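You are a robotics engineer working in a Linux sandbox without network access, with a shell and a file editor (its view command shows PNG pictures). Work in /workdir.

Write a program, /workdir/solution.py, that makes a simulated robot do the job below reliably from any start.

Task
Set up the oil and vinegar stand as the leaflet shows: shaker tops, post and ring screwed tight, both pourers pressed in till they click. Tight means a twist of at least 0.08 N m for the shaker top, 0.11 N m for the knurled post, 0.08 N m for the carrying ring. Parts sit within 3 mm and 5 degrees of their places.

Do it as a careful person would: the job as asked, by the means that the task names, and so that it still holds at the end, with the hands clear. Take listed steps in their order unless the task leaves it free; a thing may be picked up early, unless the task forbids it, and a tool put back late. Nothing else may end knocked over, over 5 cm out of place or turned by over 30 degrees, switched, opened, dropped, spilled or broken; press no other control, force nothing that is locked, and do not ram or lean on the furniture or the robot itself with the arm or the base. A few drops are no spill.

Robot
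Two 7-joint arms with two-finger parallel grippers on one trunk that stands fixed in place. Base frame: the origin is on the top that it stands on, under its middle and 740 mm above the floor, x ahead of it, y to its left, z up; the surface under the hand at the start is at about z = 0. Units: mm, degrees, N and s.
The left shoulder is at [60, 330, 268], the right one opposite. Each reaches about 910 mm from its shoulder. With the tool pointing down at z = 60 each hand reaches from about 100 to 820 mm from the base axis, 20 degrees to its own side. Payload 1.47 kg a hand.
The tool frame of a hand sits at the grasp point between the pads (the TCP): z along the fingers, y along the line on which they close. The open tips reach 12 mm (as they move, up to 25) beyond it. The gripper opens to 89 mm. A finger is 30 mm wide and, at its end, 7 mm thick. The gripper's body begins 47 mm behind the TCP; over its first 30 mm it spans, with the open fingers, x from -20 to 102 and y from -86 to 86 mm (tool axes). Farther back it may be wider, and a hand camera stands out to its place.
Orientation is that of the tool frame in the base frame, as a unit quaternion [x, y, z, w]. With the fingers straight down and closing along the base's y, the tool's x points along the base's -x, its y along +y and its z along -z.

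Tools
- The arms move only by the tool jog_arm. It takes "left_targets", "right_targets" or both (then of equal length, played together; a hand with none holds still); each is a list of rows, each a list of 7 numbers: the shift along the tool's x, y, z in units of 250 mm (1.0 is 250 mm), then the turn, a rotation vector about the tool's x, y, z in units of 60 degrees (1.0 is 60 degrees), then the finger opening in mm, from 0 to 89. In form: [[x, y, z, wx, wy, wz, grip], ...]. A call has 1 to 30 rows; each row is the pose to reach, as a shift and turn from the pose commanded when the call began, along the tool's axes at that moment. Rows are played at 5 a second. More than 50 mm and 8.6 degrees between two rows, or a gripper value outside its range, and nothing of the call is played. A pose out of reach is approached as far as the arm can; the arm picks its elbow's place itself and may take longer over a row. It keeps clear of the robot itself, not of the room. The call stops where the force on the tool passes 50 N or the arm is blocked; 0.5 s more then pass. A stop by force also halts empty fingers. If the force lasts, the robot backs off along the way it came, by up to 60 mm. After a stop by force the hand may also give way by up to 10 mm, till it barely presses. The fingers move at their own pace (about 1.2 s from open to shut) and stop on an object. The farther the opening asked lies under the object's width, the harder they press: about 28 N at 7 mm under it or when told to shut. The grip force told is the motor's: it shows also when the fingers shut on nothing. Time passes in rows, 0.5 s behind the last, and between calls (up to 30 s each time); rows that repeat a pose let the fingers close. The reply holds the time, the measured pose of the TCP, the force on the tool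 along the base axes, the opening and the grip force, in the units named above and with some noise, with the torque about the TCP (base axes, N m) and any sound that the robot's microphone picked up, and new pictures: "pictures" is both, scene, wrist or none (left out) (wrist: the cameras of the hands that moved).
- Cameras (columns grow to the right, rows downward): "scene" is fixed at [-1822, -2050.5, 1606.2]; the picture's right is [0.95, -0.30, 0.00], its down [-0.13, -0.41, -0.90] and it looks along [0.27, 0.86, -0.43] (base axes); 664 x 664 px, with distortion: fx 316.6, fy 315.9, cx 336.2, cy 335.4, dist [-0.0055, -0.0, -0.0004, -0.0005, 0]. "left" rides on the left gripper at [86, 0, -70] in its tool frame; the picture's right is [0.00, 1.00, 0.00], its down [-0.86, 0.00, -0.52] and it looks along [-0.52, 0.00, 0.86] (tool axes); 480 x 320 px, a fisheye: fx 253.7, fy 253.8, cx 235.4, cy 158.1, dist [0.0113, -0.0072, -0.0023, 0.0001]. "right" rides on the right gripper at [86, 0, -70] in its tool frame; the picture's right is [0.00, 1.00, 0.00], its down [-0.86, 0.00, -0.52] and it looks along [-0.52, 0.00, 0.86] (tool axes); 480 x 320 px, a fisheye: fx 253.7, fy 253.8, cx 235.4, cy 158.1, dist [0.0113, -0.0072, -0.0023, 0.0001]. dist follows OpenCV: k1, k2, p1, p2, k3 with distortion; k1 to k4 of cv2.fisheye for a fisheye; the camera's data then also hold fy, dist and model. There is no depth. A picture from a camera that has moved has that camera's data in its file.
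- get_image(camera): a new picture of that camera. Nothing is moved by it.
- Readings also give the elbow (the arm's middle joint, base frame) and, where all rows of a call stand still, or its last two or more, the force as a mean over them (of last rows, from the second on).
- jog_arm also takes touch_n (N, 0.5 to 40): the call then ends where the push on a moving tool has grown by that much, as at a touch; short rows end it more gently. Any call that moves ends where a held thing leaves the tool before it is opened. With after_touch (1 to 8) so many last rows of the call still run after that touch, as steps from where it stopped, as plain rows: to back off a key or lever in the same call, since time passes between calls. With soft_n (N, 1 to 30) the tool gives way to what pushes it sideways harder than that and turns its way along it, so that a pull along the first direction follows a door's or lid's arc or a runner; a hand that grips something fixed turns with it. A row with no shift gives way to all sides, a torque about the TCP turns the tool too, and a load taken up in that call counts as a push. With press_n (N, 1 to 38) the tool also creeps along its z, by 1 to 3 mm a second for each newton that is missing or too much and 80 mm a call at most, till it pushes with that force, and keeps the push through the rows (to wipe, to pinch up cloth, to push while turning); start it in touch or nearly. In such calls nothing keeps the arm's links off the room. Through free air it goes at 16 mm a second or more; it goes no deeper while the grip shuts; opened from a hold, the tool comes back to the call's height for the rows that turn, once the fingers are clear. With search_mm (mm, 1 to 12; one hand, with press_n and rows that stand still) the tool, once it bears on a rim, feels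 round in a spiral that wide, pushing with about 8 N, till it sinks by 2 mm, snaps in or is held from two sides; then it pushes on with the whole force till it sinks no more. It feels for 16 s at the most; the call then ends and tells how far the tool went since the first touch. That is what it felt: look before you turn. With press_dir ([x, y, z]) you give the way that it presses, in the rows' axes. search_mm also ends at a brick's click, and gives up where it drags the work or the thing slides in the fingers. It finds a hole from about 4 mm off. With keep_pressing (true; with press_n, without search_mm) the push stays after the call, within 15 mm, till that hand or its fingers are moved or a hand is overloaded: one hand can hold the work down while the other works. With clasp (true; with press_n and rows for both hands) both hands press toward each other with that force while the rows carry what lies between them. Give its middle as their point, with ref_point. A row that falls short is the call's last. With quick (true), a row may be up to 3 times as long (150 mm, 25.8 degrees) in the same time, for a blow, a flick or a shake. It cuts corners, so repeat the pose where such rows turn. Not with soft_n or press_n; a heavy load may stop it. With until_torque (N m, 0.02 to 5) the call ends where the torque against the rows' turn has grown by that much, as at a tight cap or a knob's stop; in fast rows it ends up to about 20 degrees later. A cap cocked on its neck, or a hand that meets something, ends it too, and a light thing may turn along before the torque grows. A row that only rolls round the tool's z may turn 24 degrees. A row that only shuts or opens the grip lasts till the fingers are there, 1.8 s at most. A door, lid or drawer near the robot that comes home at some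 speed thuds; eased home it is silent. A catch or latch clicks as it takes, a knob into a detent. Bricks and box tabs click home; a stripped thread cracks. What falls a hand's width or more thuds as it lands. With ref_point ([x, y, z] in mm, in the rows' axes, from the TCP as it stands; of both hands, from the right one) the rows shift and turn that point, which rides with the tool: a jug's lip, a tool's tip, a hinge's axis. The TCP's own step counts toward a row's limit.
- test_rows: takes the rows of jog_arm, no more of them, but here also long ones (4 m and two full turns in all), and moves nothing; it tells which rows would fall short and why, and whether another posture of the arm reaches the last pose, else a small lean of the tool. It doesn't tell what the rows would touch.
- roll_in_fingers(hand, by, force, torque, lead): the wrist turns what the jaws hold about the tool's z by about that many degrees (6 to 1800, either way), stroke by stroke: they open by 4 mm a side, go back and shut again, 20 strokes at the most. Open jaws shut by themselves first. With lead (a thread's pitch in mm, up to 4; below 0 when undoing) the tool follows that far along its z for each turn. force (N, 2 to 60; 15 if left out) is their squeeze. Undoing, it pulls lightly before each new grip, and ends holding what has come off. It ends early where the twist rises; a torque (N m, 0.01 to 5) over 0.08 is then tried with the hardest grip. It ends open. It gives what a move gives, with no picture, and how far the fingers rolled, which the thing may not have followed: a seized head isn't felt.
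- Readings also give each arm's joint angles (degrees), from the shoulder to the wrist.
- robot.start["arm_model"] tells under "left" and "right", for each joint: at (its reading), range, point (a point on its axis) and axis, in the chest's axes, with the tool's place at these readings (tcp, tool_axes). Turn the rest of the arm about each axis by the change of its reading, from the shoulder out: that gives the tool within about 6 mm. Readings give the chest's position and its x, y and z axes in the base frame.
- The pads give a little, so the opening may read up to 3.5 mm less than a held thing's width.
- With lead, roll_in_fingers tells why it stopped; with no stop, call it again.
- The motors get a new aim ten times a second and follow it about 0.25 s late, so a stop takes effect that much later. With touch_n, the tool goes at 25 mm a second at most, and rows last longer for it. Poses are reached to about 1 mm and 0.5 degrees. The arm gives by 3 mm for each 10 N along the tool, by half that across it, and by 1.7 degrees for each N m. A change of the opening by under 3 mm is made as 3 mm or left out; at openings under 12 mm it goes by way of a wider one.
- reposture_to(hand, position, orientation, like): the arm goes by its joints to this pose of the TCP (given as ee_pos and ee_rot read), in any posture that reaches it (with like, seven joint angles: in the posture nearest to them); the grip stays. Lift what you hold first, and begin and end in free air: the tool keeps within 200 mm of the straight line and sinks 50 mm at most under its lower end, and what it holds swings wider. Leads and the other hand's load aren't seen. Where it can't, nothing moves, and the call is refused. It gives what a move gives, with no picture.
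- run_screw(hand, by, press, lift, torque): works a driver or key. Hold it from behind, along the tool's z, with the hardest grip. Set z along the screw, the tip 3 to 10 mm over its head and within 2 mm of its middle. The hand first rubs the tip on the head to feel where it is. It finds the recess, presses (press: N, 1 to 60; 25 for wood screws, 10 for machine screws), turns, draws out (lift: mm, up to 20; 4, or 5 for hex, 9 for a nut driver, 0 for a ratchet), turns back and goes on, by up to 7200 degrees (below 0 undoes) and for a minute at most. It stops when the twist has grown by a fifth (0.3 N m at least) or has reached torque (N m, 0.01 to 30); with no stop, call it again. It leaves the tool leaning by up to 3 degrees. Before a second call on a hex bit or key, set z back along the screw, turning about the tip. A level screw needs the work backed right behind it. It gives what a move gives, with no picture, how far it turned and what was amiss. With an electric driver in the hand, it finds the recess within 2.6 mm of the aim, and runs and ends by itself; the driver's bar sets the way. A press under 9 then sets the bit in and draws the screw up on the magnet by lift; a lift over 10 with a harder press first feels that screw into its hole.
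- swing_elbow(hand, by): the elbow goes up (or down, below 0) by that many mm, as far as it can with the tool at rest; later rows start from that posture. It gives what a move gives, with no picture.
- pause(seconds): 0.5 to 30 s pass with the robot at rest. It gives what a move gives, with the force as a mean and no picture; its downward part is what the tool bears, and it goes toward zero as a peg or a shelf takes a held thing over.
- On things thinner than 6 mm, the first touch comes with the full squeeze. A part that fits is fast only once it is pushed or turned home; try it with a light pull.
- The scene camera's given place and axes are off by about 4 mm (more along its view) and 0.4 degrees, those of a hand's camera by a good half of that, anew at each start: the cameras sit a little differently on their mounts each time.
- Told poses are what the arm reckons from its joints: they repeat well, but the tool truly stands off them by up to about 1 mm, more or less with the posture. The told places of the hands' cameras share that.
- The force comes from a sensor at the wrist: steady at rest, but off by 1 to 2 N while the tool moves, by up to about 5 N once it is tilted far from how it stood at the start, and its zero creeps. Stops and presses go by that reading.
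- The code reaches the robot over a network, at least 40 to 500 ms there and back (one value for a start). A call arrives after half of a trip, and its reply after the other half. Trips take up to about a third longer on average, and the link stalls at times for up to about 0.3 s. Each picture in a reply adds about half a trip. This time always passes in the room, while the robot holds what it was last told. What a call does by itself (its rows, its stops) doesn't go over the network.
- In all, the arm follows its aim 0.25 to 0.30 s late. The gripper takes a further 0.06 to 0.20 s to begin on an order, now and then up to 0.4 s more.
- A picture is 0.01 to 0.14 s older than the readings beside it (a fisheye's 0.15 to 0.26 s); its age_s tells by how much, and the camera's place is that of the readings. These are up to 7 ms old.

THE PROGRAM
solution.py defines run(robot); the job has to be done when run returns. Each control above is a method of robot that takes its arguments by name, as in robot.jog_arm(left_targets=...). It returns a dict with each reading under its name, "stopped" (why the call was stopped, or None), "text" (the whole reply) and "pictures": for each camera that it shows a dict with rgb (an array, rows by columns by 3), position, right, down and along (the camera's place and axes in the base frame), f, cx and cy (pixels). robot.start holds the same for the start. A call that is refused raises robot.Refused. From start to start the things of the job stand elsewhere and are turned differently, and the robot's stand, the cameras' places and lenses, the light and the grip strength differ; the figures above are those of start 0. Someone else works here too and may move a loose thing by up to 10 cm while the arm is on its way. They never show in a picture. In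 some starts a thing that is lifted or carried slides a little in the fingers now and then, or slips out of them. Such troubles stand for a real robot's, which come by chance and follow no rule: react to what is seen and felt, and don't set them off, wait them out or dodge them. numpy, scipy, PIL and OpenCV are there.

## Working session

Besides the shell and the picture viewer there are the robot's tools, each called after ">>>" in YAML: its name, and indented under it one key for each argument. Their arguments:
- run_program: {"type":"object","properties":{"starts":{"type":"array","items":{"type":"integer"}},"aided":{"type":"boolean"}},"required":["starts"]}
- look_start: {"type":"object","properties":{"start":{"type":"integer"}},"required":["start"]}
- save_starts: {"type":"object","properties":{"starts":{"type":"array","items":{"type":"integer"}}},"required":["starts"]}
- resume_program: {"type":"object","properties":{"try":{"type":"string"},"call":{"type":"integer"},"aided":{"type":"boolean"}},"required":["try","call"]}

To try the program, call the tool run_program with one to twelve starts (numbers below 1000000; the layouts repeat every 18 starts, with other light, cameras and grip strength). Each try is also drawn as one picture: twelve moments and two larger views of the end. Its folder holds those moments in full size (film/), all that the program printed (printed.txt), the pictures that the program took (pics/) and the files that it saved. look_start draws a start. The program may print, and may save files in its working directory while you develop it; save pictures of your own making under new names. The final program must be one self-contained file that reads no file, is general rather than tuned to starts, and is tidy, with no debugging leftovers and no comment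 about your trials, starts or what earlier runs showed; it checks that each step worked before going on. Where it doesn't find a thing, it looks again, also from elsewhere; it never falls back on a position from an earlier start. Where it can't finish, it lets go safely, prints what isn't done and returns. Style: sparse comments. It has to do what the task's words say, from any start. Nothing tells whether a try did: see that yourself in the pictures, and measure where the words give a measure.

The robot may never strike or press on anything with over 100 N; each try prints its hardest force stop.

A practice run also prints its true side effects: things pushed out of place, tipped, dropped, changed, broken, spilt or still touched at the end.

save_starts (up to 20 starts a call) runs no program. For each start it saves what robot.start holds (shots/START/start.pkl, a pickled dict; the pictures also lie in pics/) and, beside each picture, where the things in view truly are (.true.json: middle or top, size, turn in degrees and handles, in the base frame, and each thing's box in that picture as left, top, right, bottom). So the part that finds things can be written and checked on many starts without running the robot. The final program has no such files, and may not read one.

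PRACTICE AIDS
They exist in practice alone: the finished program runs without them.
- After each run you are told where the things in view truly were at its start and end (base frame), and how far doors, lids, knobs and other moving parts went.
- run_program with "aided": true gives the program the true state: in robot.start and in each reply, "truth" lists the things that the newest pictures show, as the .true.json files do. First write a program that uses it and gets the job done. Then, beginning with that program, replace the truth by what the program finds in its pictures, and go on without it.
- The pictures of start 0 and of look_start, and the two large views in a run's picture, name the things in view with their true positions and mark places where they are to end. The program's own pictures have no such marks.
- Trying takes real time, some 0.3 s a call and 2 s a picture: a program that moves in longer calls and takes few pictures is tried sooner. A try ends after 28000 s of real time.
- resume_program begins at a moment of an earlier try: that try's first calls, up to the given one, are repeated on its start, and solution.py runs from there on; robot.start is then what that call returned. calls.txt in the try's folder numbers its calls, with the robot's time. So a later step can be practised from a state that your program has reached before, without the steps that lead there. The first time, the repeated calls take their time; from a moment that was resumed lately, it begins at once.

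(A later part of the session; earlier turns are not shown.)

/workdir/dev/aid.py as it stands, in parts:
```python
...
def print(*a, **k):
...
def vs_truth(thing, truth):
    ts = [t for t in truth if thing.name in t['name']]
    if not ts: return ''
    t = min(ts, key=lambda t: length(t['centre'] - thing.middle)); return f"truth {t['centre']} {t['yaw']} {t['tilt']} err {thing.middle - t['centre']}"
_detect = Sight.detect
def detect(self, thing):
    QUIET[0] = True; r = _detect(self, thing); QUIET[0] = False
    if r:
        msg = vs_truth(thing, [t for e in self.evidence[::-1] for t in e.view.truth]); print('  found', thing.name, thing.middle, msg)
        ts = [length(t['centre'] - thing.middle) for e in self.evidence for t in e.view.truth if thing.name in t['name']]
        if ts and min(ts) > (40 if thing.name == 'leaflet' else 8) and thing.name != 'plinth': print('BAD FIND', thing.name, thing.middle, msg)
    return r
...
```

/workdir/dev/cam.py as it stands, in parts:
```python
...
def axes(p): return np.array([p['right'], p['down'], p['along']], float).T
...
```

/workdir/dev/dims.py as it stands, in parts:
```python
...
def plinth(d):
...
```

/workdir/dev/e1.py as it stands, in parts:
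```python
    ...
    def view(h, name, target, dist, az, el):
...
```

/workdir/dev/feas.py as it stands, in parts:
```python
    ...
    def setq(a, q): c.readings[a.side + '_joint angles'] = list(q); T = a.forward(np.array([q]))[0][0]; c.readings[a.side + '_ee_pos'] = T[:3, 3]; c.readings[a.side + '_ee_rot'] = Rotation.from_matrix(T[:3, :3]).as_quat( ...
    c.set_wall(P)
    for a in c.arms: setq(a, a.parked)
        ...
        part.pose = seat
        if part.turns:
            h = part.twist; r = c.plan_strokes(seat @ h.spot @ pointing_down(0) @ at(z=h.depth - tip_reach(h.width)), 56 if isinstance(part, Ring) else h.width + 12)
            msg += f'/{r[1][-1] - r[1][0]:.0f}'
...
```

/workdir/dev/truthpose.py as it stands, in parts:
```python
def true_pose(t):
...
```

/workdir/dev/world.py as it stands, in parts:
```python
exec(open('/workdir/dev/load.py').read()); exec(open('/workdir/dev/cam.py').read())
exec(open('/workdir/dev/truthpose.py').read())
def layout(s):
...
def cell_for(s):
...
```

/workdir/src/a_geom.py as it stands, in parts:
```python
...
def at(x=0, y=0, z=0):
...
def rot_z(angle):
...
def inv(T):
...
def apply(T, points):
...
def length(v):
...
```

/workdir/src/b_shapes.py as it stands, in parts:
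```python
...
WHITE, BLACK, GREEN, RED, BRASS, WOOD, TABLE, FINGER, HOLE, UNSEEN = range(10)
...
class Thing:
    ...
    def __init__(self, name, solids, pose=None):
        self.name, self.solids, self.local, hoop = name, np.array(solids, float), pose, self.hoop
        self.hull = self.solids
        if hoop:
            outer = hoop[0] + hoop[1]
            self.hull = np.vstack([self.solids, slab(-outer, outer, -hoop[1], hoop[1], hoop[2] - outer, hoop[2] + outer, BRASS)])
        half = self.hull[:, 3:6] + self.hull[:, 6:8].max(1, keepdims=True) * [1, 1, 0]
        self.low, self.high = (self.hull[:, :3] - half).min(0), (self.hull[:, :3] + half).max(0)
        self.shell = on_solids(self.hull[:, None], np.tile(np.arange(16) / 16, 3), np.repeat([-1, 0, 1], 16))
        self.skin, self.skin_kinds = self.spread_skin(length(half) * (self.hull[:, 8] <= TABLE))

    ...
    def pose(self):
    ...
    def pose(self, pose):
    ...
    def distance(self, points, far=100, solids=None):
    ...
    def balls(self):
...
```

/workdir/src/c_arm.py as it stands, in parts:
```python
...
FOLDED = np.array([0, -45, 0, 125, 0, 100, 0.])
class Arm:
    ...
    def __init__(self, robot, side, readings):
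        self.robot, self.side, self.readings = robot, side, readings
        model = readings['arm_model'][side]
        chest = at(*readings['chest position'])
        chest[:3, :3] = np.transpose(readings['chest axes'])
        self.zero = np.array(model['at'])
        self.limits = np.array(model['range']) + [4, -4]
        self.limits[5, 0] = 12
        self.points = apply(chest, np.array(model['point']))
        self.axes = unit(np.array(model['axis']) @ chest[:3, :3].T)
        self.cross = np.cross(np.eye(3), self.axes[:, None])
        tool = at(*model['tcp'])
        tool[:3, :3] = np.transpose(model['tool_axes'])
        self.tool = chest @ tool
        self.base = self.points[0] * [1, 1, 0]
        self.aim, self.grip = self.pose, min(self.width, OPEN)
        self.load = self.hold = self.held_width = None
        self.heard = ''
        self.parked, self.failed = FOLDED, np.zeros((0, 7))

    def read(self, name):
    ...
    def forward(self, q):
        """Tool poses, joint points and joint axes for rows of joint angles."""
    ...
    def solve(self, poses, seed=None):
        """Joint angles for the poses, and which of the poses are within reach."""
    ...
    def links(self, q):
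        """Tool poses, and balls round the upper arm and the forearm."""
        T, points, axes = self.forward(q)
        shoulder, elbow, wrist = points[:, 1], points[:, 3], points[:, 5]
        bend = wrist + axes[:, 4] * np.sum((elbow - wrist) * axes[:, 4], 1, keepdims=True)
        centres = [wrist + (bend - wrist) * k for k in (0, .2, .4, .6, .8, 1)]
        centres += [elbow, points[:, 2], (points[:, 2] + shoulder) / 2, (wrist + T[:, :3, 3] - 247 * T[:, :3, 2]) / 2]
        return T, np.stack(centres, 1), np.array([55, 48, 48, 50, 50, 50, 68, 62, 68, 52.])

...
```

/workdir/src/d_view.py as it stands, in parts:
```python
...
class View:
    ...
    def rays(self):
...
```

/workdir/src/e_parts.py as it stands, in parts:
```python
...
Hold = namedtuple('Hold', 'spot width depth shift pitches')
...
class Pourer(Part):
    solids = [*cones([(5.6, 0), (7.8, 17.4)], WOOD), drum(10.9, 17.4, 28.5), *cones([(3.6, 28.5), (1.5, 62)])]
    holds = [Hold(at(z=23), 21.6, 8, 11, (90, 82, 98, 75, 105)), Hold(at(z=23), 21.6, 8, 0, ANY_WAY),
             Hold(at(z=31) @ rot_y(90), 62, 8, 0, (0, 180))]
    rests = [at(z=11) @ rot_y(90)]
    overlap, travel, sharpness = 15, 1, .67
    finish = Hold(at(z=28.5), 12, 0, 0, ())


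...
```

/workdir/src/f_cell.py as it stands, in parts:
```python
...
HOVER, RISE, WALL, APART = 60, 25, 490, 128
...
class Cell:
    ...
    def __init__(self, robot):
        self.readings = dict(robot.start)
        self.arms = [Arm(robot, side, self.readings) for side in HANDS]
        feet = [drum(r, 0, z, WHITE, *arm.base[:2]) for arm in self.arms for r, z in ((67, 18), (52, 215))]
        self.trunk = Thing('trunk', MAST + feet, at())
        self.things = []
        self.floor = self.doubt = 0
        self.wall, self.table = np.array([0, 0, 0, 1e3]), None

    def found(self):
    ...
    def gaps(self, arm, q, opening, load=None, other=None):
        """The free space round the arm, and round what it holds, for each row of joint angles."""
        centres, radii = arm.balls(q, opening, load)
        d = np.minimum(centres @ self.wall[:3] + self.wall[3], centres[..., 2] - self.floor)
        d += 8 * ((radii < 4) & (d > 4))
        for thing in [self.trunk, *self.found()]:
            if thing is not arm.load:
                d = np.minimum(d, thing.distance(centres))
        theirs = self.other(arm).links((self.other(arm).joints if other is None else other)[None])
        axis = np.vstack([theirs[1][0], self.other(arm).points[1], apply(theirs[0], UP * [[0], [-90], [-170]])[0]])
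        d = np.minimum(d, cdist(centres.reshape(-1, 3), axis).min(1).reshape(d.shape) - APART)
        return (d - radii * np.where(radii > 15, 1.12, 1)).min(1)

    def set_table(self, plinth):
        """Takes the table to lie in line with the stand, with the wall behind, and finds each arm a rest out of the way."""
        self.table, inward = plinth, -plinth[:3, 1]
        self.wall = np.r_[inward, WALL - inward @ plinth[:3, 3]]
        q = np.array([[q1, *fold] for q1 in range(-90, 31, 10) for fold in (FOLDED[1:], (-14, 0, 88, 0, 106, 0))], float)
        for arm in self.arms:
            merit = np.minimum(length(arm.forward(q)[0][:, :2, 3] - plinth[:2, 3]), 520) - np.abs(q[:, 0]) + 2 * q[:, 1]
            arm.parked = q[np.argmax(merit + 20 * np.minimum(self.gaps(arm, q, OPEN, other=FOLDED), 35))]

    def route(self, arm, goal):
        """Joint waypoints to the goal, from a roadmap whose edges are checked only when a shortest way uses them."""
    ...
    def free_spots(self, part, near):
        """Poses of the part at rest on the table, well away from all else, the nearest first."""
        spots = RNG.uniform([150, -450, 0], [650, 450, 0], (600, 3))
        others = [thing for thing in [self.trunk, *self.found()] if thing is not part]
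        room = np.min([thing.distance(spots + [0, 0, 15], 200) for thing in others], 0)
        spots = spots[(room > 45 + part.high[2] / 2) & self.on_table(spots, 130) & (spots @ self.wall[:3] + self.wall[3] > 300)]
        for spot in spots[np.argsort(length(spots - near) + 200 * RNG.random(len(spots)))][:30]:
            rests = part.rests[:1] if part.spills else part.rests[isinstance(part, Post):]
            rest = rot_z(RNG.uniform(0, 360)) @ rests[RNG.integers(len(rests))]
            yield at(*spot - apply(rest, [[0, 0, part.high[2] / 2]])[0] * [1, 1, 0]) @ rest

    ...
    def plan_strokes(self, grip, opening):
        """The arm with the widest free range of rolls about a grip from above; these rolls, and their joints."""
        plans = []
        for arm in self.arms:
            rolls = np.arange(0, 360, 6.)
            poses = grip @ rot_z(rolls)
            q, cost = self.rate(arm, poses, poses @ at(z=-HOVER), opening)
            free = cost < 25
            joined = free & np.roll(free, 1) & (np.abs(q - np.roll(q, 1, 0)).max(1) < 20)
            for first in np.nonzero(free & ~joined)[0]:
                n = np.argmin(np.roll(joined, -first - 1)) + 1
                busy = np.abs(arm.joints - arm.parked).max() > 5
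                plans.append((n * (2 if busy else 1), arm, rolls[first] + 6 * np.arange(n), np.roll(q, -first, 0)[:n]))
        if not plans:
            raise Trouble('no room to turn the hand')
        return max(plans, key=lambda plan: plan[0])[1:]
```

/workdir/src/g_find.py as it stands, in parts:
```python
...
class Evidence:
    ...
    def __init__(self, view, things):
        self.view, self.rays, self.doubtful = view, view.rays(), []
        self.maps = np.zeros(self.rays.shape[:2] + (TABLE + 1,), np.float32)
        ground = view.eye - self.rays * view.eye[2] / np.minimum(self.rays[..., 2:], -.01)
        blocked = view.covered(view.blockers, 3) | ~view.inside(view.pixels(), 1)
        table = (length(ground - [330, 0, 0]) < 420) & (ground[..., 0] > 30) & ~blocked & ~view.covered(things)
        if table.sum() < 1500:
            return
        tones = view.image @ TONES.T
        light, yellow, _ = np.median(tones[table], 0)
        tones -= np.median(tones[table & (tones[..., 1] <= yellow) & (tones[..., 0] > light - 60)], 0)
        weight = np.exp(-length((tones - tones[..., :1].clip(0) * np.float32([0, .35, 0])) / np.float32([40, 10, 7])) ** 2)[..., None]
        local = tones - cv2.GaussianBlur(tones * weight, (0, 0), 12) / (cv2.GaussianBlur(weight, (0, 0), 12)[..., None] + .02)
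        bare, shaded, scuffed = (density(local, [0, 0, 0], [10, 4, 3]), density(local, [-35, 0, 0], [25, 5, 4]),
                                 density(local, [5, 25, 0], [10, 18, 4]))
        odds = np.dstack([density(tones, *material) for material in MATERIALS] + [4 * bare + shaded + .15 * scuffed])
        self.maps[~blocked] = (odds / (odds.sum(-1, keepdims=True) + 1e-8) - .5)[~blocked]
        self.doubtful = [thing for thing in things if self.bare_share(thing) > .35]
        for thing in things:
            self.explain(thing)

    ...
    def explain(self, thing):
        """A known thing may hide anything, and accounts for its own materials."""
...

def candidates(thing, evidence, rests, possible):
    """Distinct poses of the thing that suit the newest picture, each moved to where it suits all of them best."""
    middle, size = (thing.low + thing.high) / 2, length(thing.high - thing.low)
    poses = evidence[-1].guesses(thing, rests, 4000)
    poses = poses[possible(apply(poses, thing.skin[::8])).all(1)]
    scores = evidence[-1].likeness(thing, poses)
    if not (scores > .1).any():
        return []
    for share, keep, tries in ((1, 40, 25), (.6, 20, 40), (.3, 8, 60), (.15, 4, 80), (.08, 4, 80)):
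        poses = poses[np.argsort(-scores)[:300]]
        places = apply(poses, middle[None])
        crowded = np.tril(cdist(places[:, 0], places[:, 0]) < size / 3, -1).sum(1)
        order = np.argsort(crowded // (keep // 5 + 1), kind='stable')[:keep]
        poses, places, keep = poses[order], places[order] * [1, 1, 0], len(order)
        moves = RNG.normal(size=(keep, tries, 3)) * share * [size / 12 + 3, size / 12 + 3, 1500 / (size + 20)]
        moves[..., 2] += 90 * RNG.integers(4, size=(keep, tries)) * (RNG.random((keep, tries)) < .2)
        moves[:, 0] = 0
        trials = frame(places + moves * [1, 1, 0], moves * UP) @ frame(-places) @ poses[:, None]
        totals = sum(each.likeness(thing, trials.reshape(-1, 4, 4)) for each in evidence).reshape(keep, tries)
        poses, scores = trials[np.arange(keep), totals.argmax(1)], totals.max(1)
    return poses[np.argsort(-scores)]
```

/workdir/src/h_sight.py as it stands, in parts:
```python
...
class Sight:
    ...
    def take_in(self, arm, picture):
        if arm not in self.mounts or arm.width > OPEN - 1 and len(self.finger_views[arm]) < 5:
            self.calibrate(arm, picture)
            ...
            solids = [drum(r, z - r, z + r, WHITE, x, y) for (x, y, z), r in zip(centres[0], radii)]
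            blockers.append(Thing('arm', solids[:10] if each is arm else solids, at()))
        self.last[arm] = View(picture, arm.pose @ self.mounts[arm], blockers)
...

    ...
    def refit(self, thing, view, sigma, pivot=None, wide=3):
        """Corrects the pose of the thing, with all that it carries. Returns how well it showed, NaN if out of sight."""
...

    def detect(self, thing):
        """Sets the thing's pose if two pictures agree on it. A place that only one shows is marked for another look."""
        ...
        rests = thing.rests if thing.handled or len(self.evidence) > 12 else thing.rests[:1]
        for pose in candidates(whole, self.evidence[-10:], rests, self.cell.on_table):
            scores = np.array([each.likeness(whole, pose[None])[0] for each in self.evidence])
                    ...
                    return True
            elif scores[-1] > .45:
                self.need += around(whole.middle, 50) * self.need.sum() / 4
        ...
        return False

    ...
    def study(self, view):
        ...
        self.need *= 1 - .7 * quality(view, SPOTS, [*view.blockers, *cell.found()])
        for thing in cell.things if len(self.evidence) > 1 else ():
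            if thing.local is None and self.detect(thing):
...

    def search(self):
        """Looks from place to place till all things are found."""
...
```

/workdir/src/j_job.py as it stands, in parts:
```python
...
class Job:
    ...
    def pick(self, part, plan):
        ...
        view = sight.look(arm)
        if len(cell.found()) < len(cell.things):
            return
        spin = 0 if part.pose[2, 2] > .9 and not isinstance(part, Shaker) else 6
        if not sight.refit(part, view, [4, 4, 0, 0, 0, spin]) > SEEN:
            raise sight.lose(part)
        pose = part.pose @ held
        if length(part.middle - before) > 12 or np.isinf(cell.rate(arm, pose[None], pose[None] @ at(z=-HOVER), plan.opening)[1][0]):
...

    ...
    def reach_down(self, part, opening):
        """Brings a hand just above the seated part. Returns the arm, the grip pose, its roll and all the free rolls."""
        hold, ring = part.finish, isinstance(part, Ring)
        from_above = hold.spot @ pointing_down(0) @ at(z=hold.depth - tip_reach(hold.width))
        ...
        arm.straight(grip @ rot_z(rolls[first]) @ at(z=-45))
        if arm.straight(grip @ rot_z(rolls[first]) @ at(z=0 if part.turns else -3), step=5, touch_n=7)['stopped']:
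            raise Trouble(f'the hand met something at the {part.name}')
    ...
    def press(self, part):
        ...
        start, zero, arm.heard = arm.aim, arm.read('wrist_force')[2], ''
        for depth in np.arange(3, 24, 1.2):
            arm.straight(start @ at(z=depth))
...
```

View /tmp/m.png

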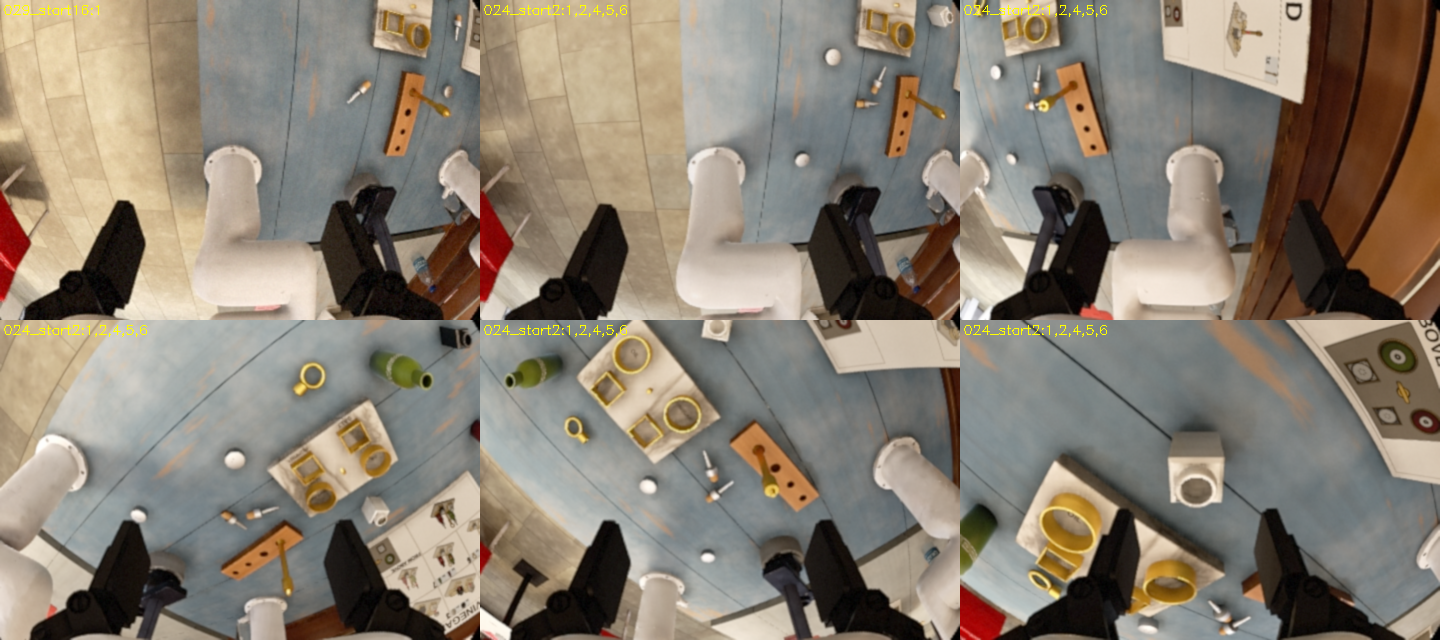

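```bash
cd /workdir && python - <<'E'
p='src/c_arm.py'; s=open(p).read()
s=s.replace('''        """Tool poses, and balls round the upper arm and the forearm."""''','''        """Tool poses, and balls round the upper arm and the forearm; the last two are housings that stand out sideways."""''')
s=s.replace('''        return T, np.stack(centres, 1), np.array([55, 48, 48, 50, 50, 50, 68, 62, 68, 52.])''','''        centres += [elbow + 62 * self.outward * axes[:, 3], bend + 35 * self.outward * axes[:, 3]]
        return T, np.stack(centres, 1), np.array([55, 48, 48, 50, 50, 50, 62, 62, 68, 52, 48, 48.])''')
s=s.replace("        self.aim, self.grip = self.pose,","        self.outward = np.sign(self.forward(FOLDED[None])[2][0, 3, 1] * self.base[1])\n        self.aim, self.grip = self.pose,")
open(p,'w').write(s)
p='src/f_cell.py'; s=open(p).read()
s=s.replace("self.wall, self.table = np.array([0, 0, 0, 1e3]), None","self.walls, self.table = np.array([[0, 1, 0, 480], [0, -1, 0, 480]]), None")
s=s.replace("d = np.minimum(centres @ self.wall[:3] + self.wall[3], centres[..., 2] - self.floor)","d = np.minimum((centres @ self.walls[:, :3].T + self.walls[:, 3]).min(-1), centres[..., 2] - self.floor)")
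s=s.replace("self.wall = np.r_[inward, WALL - inward @ plinth[:3, 3]]","self.walls = np.r_[inward, WALL - inward @ plinth[:3, 3]][None]")
s=s.replace("(spots @ self.wall[:3] + self.wall[3] > 300)","(apply(inv(self.table), spots)[:, 1] < 190)")
s=s.replace("axis = np.vstack([theirs[1][0], self","axis = np.vstack([theirs[1][0, :-2], self")
open(p,'w').write(s)
p='src/h_sight.py'; s=open(p).read()
s=s.replace("solids[:10] if each is arm","solids[:12] if each is arm")
s=s.replace('''    def detect(self, thing):''','''    def detect(self, thing, source):''')
s=s.replace("candidates(whole, self.evidence[-10:], rests, self.cell.on_table)","candidates(whole, source, self.evidence[-10:], rests, self.cell.on_table)")
s=s.replace("            elif scores[-1] > .45:","            elif scores.max() > .45:")
a=s.index("        for thing in cell.things if len(self.evidence) > 1"); b=s.index("    def search(self)")
s=s[:a]+'''        awaited = set()
        for thing in cell.things:
            # A part is not looked for while a larger one of its material is missing, whose foot might pass for it.
            if thing.local is not None or len(self.evidence) < 2 or awaited & set(thing.skin_kinds):
                continue
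            for source in self.evidence[::-1]:
                if thing.local is None and thing not in source.searched and self.detect(thing, source):
                    for each in self.evidence:
                        each.explain(thing)
                source.searched.add(thing)
            if cell.table is None:
                if thing.local is None:
                    return
                cell.set_table(thing.pose)
            if thing.local is None and isinstance(thing, Part):
                awaited |= set(thing.skin_kinds)

'''+s[b:]
open(p,'w').write(s)
p='src/g_find.py'; s=open(p).read()
s=s.replace("self.view, self.rays, self.doubtful = view, view.rays(), []","self.view, self.rays, self.doubtful, self.searched = view, view.rays(), [], set()")
s=s.replace("def candidates(thing, evidence, rests, possible):","def candidates(thing, source, evidence, rests, possible):").replace("evidence[-1].guesses","source.guesses").replace("evidence[-1].likeness","source.likeness").replace("that suit the newest picture, each moved to where it suits all of them best","that suit the source picture, each moved to where it suits all the evidence best")
open(p,'w').write(s)
p='src/b_shapes.py'; s=open(p).read()
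s=s.replace("length(half) * (self.hull[:, 8] <= TABLE))","length(half) * np.where(self.hull[:, 8] <= TABLE, 1, 1e-6))")
open(p,'w').write(s)
p='src/j_job.py'; s=open(p).read()
s=s.replace('''        if len(cell.found()) < len(cell.things):
            return
''','''        if len(cell.found()) < len(cell.things):
            return
        for thing in cell.things:
            if thing is not part and thing.host is None and thing.distance(before) < 80:
                sight.refit(thing, view, [2, 2, 0, 0, 0, 2])
''')
open(p,'w').write(s)
p='dev/aid.py'; s=open(p).read()
s=s.replace("def detect(self, thing):","def detect(self, thing, source):").replace("_detect(self, thing)","_detect(self, thing, source)")
s=s.replace('''err {thing.middle - t['centre']}"''','''err {thing.middle - t['centre'] if thing.name != 'leaflet' else (thing.pose - true_pose(t))[:3, 3]}"''')
s+=open('dev/truthpose.py').read()
open(p,'w').write(s)
for p in ('dev/feas.py',):
    s=open(p).read(); s=s.replace('set_wall','set_table').replace('part.twist','part.finish').replace('if part.turns:','if part.finish:').replace("else h.width + 12)","else h.width + 12 * bool(part.turns))"); open(p,'w').write(s)
E
(python dev/feas.py 2 16 0 3 10 > /tmp/a.txt & python dev/feas.py 1 4 13 14 7 > /tmp/b.txt; wait); cat /tmp/a.txt /tmp/b.txt
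cat > dev/t8.py <<'E'
exec(open('/workdir/dev/world.py').read())
for s in range(18):
    c = cell_for(s); P = [t for t in c.things if 'plinth' in t.name][0].pose; c.things = []; c.floor = 265; out = []
    for a in c.arms:
        q = a.solve(at(z=max(0, 340 - a.pose[2, 3])) @ a.pose, a.joints)[0][0]; c.readings[a.side + '_joint angles'] = list(q)
        try: path = c.route(a, FOLDED)
        except Trouble as e: out.append(str(e)); continue
        Q = np.vstack([np.linspace(u, v, 30) for u, v in zip(path, path[1:])]); C, r = a.balls(Q, 89)
        d = (490 - apply(inv(P), C)[..., 1] - r).min(1); out.append((len(path), round(d[0]), round(d.min()))); c.readings[a.side + '_joint angles'] = list(FOLDED)
    print(s, out)
E
python dev/t8.py
```

```text
0 [(2, 209, 209), (2, 476, 364)]
1 [(3, 253, 94), (3, 450, 450)]
2 [(4, 566, 566), (4, -6, -6)]
3 [(4, 356, 330), (3, 328, 278)]
4 [(2, 165, 57), (3, 488, 487)]
5 [(3, 264, 120), (2, 577, 560)]
6 [(2, 237, 107), (2, 670, 580)]
7 [(2, 240, 108), (4, 420, 420)]
8 [(4, 150, 65), (4, 421, 400)]
9 [(2, 209, 106), (3, 490, 490)]
10 [(2, 270, 270), (2, 265, 265)]
11 [(2, 226, 107), (3, 592, 584)]
12 [(3, 248, 111), (2, 654, 572)]
13 [(2, 191, 59), (2, 289, 283)]
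14 [(3, 245, 115), (2, 664, 576)]
15 [(2, 222, 107), (2, 556, 547)]
16 [(4, 632, 561), (4, -7, -7)]
17 [(3, 216, 0), (4, 370, 370)]Traceback (most recent call last):
  File "/workdir/dev/feas.py", line 30, in <module>
    h = part.finish; r = c.plan_strokes(seat @ h.spot @ pointing_down(0) @ at(z=h.depth - tip_reach(h.width)), 56 if isinstance(part, Ring) else h.width + 12 * bool(part.turns))
                         ~~~~~~~~~~~~~~^^^^^^^^^^^^^^^^^^^^^^^^^^^^^^^^^^^^^^^^^^^^^^^^^^^^^^^^^^^^^^^^^^^^^^^^^^^^^^^^^^^^^^^^^^^^^^^^^^^^^^^^^^^^^^^^^^^^^^^^^^^^^^^^^^^^^^^^^^
  File "/workdir/src/f_cell.py", line 216, in plan_strokes
    raise Trouble('no room to turn the hand')
Trouble: no room to turn the hand
Traceback (most recent call last):
  File "/workdir/dev/feas.py", line 30, in <module>
    h = part.finish; r = c.plan_strokes(seat @ h.spot @ pointing_down(0) @ at(z=h.depth - tip_reach(h.width)), 56 if isinstance(part, Ring) else h.width + 12 * bool(part.turns))
                         ~~~~~~~~~~~~~~^^^^^^^^^^^^^^^^^^^^^^^^^^^^^^^^^^^^^^^^^^^^^^^^^^^^^^^^^^^^^^^^^^^^^^^^^^^^^^^^^^^^^^^^^^^^^^^^^^^^^^^^^^^^^^^^^^^^^^^^^^^^^^^^^^^^^^^^^^
  File "/workdir/src/f_cell.py", line 216, in plan_strokes
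    raise Trouble('no room to turn the hand')
Trouble: no room to turn the hand
```

```bash
cd /workdir && python - <<'E'
p='src/f_cell.py'; s=open(p).read()
s=s.replace("self.walls, self.table = np.array([[0, 1, 0, 480], [0, -1, 0, 480]]), None","self.table = None\n        self.walls = np.array([[0, 1, 0, 480], [0, -1, 0, 480], [-.707, .707, 0, 580], [-.707, -.707, 0, 580]])")
s=s.replace("free = cost < 25","free = np.isfinite(cost) & (cost <= max(25, cost.min() + 8))")
open(p,'w').write(s)
p='src/e_parts.py'; s=open(p).read()
s=s.replace("finish = Hold(at(z=28.5), 12, 0, 0, ())","finish = Hold(at(z=28.5), 13, -4, 0, ())")
open(p,'w').write(s)
p='src/j_job.py'; s=open(p).read()
s=s.replace("grip @ rot_z(rolls[first]) @ at(z=0 if part.turns else -3), step=5","grip @ rot_z(rolls[first]), step=5").replace("np.arange(3, 24, 1.2)","np.arange(4, 25, 1.2)")
open(p,'w').write(s)
E
python dev/t8.py | tr '\n' ' '; (python dev/feas.py 2 16 0 3 10 > /tmp/a.txt & python dev/feas.py 1 4 13 14 7 > /tmp/b.txt; wait); echo; cat /tmp/a.txt /tmp/b.txt
```

```text
0 [(2, 209, 209), (2, 476, 364)] 1 [(3, 253, 94), (3, 450, 450)] 2 [(4, 566, 565), (4, -6, -6)] 3 [(4, 356, 330), (3, 328, 278)] 4 [(2, 165, 57), (3, 488, 487)] 5 [(3, 264, 120), (3, 577, 569)] 6 [(2, 237, 107), (2, 670, 580)] 7 [(2, 240, 108), (4, 420, 420)] 8 [(4, 150, 97), (4, 421, 400)] 9 [(2, 209, 106), (3, 490, 490)] 10 [(2, 270, 270), (2, 265, 265)] 11 [(2, 226, 107), (3, 592, 572)] 12 [(3, 248, 111), (3, 654, 588)] 13 [(2, 191, 59), (2, 289, 283)] 14 [(3, 245, 115), (3, 664, 583)] 15 [(2, 222, 107), (2, 556, 547)] 16 [(4, 632, 632), (4, -7, -7)] 17 [(4, 216, 69), (3, 370, 370)] 
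2 [[-30, -14], [0, -14]] | r12 | l16 | r14/336 | r16/336 | l9/336 | l12/336 | r11 | r12 | l22/264 | r19/228
16 [[-30, -14], [0, -14]] | r16 | r15 | r12/336 | l14/336 | l7/336 | l11/336 | r12 | r11 | r19/162 | l18/162
0 [[-20, -14], [-40, -14]] | r13 | l13 | l16/336 | l17/336 | l7/336 | l20/336 | r12 | r11 | l24/168 | pourer DETOUR hold 1 l26 l23/240
3 [[-40, -14], [-20, -14]] | r12 | r11 | l17/336 | l15/336 | l7/336 | l18/336 | r11 | l11 | l23/168 | l20/228
10 [[-20, -14], [-40, -14]] | r13 | r11 | l23/336 | l13/336 | l7/336 | l17/336 | r12 | r11 | r22/228 | r18/168
1 [[-20, -45], [-60, -14]] | l13 | l13 | l13/336 | r15/336 | r8/336 | l19/336 | r14 | r11 | r28/168 | r22/168
4 [[0, -45], [-60, -14]] | l16 | l11 | l15/336 | l13/336 | l7/336 | r17/336 | l13 | r13 | r21/192 | r16/162
13 [[-90, -45], [-40, -14]] | l15 | l20 | l13/336 | l13/336 | l7/336 | r21/336 | l14 | - | r20/204 | r21/336
14 [[0, -45], [-70, -14]] | l18 | l11 | r16/336 | r13/336 | r7/336 | carrying ring DETOUR hold 2 r27 r16/336 | l11 | l11 | r18/162 | r20/168
7 [[-60, -45], [-40, -14]] | l14 | l12 | l13/336 | l15/336 | l7/336 | r16/336 | r12 | l13 | l19/162 | r18/162
```

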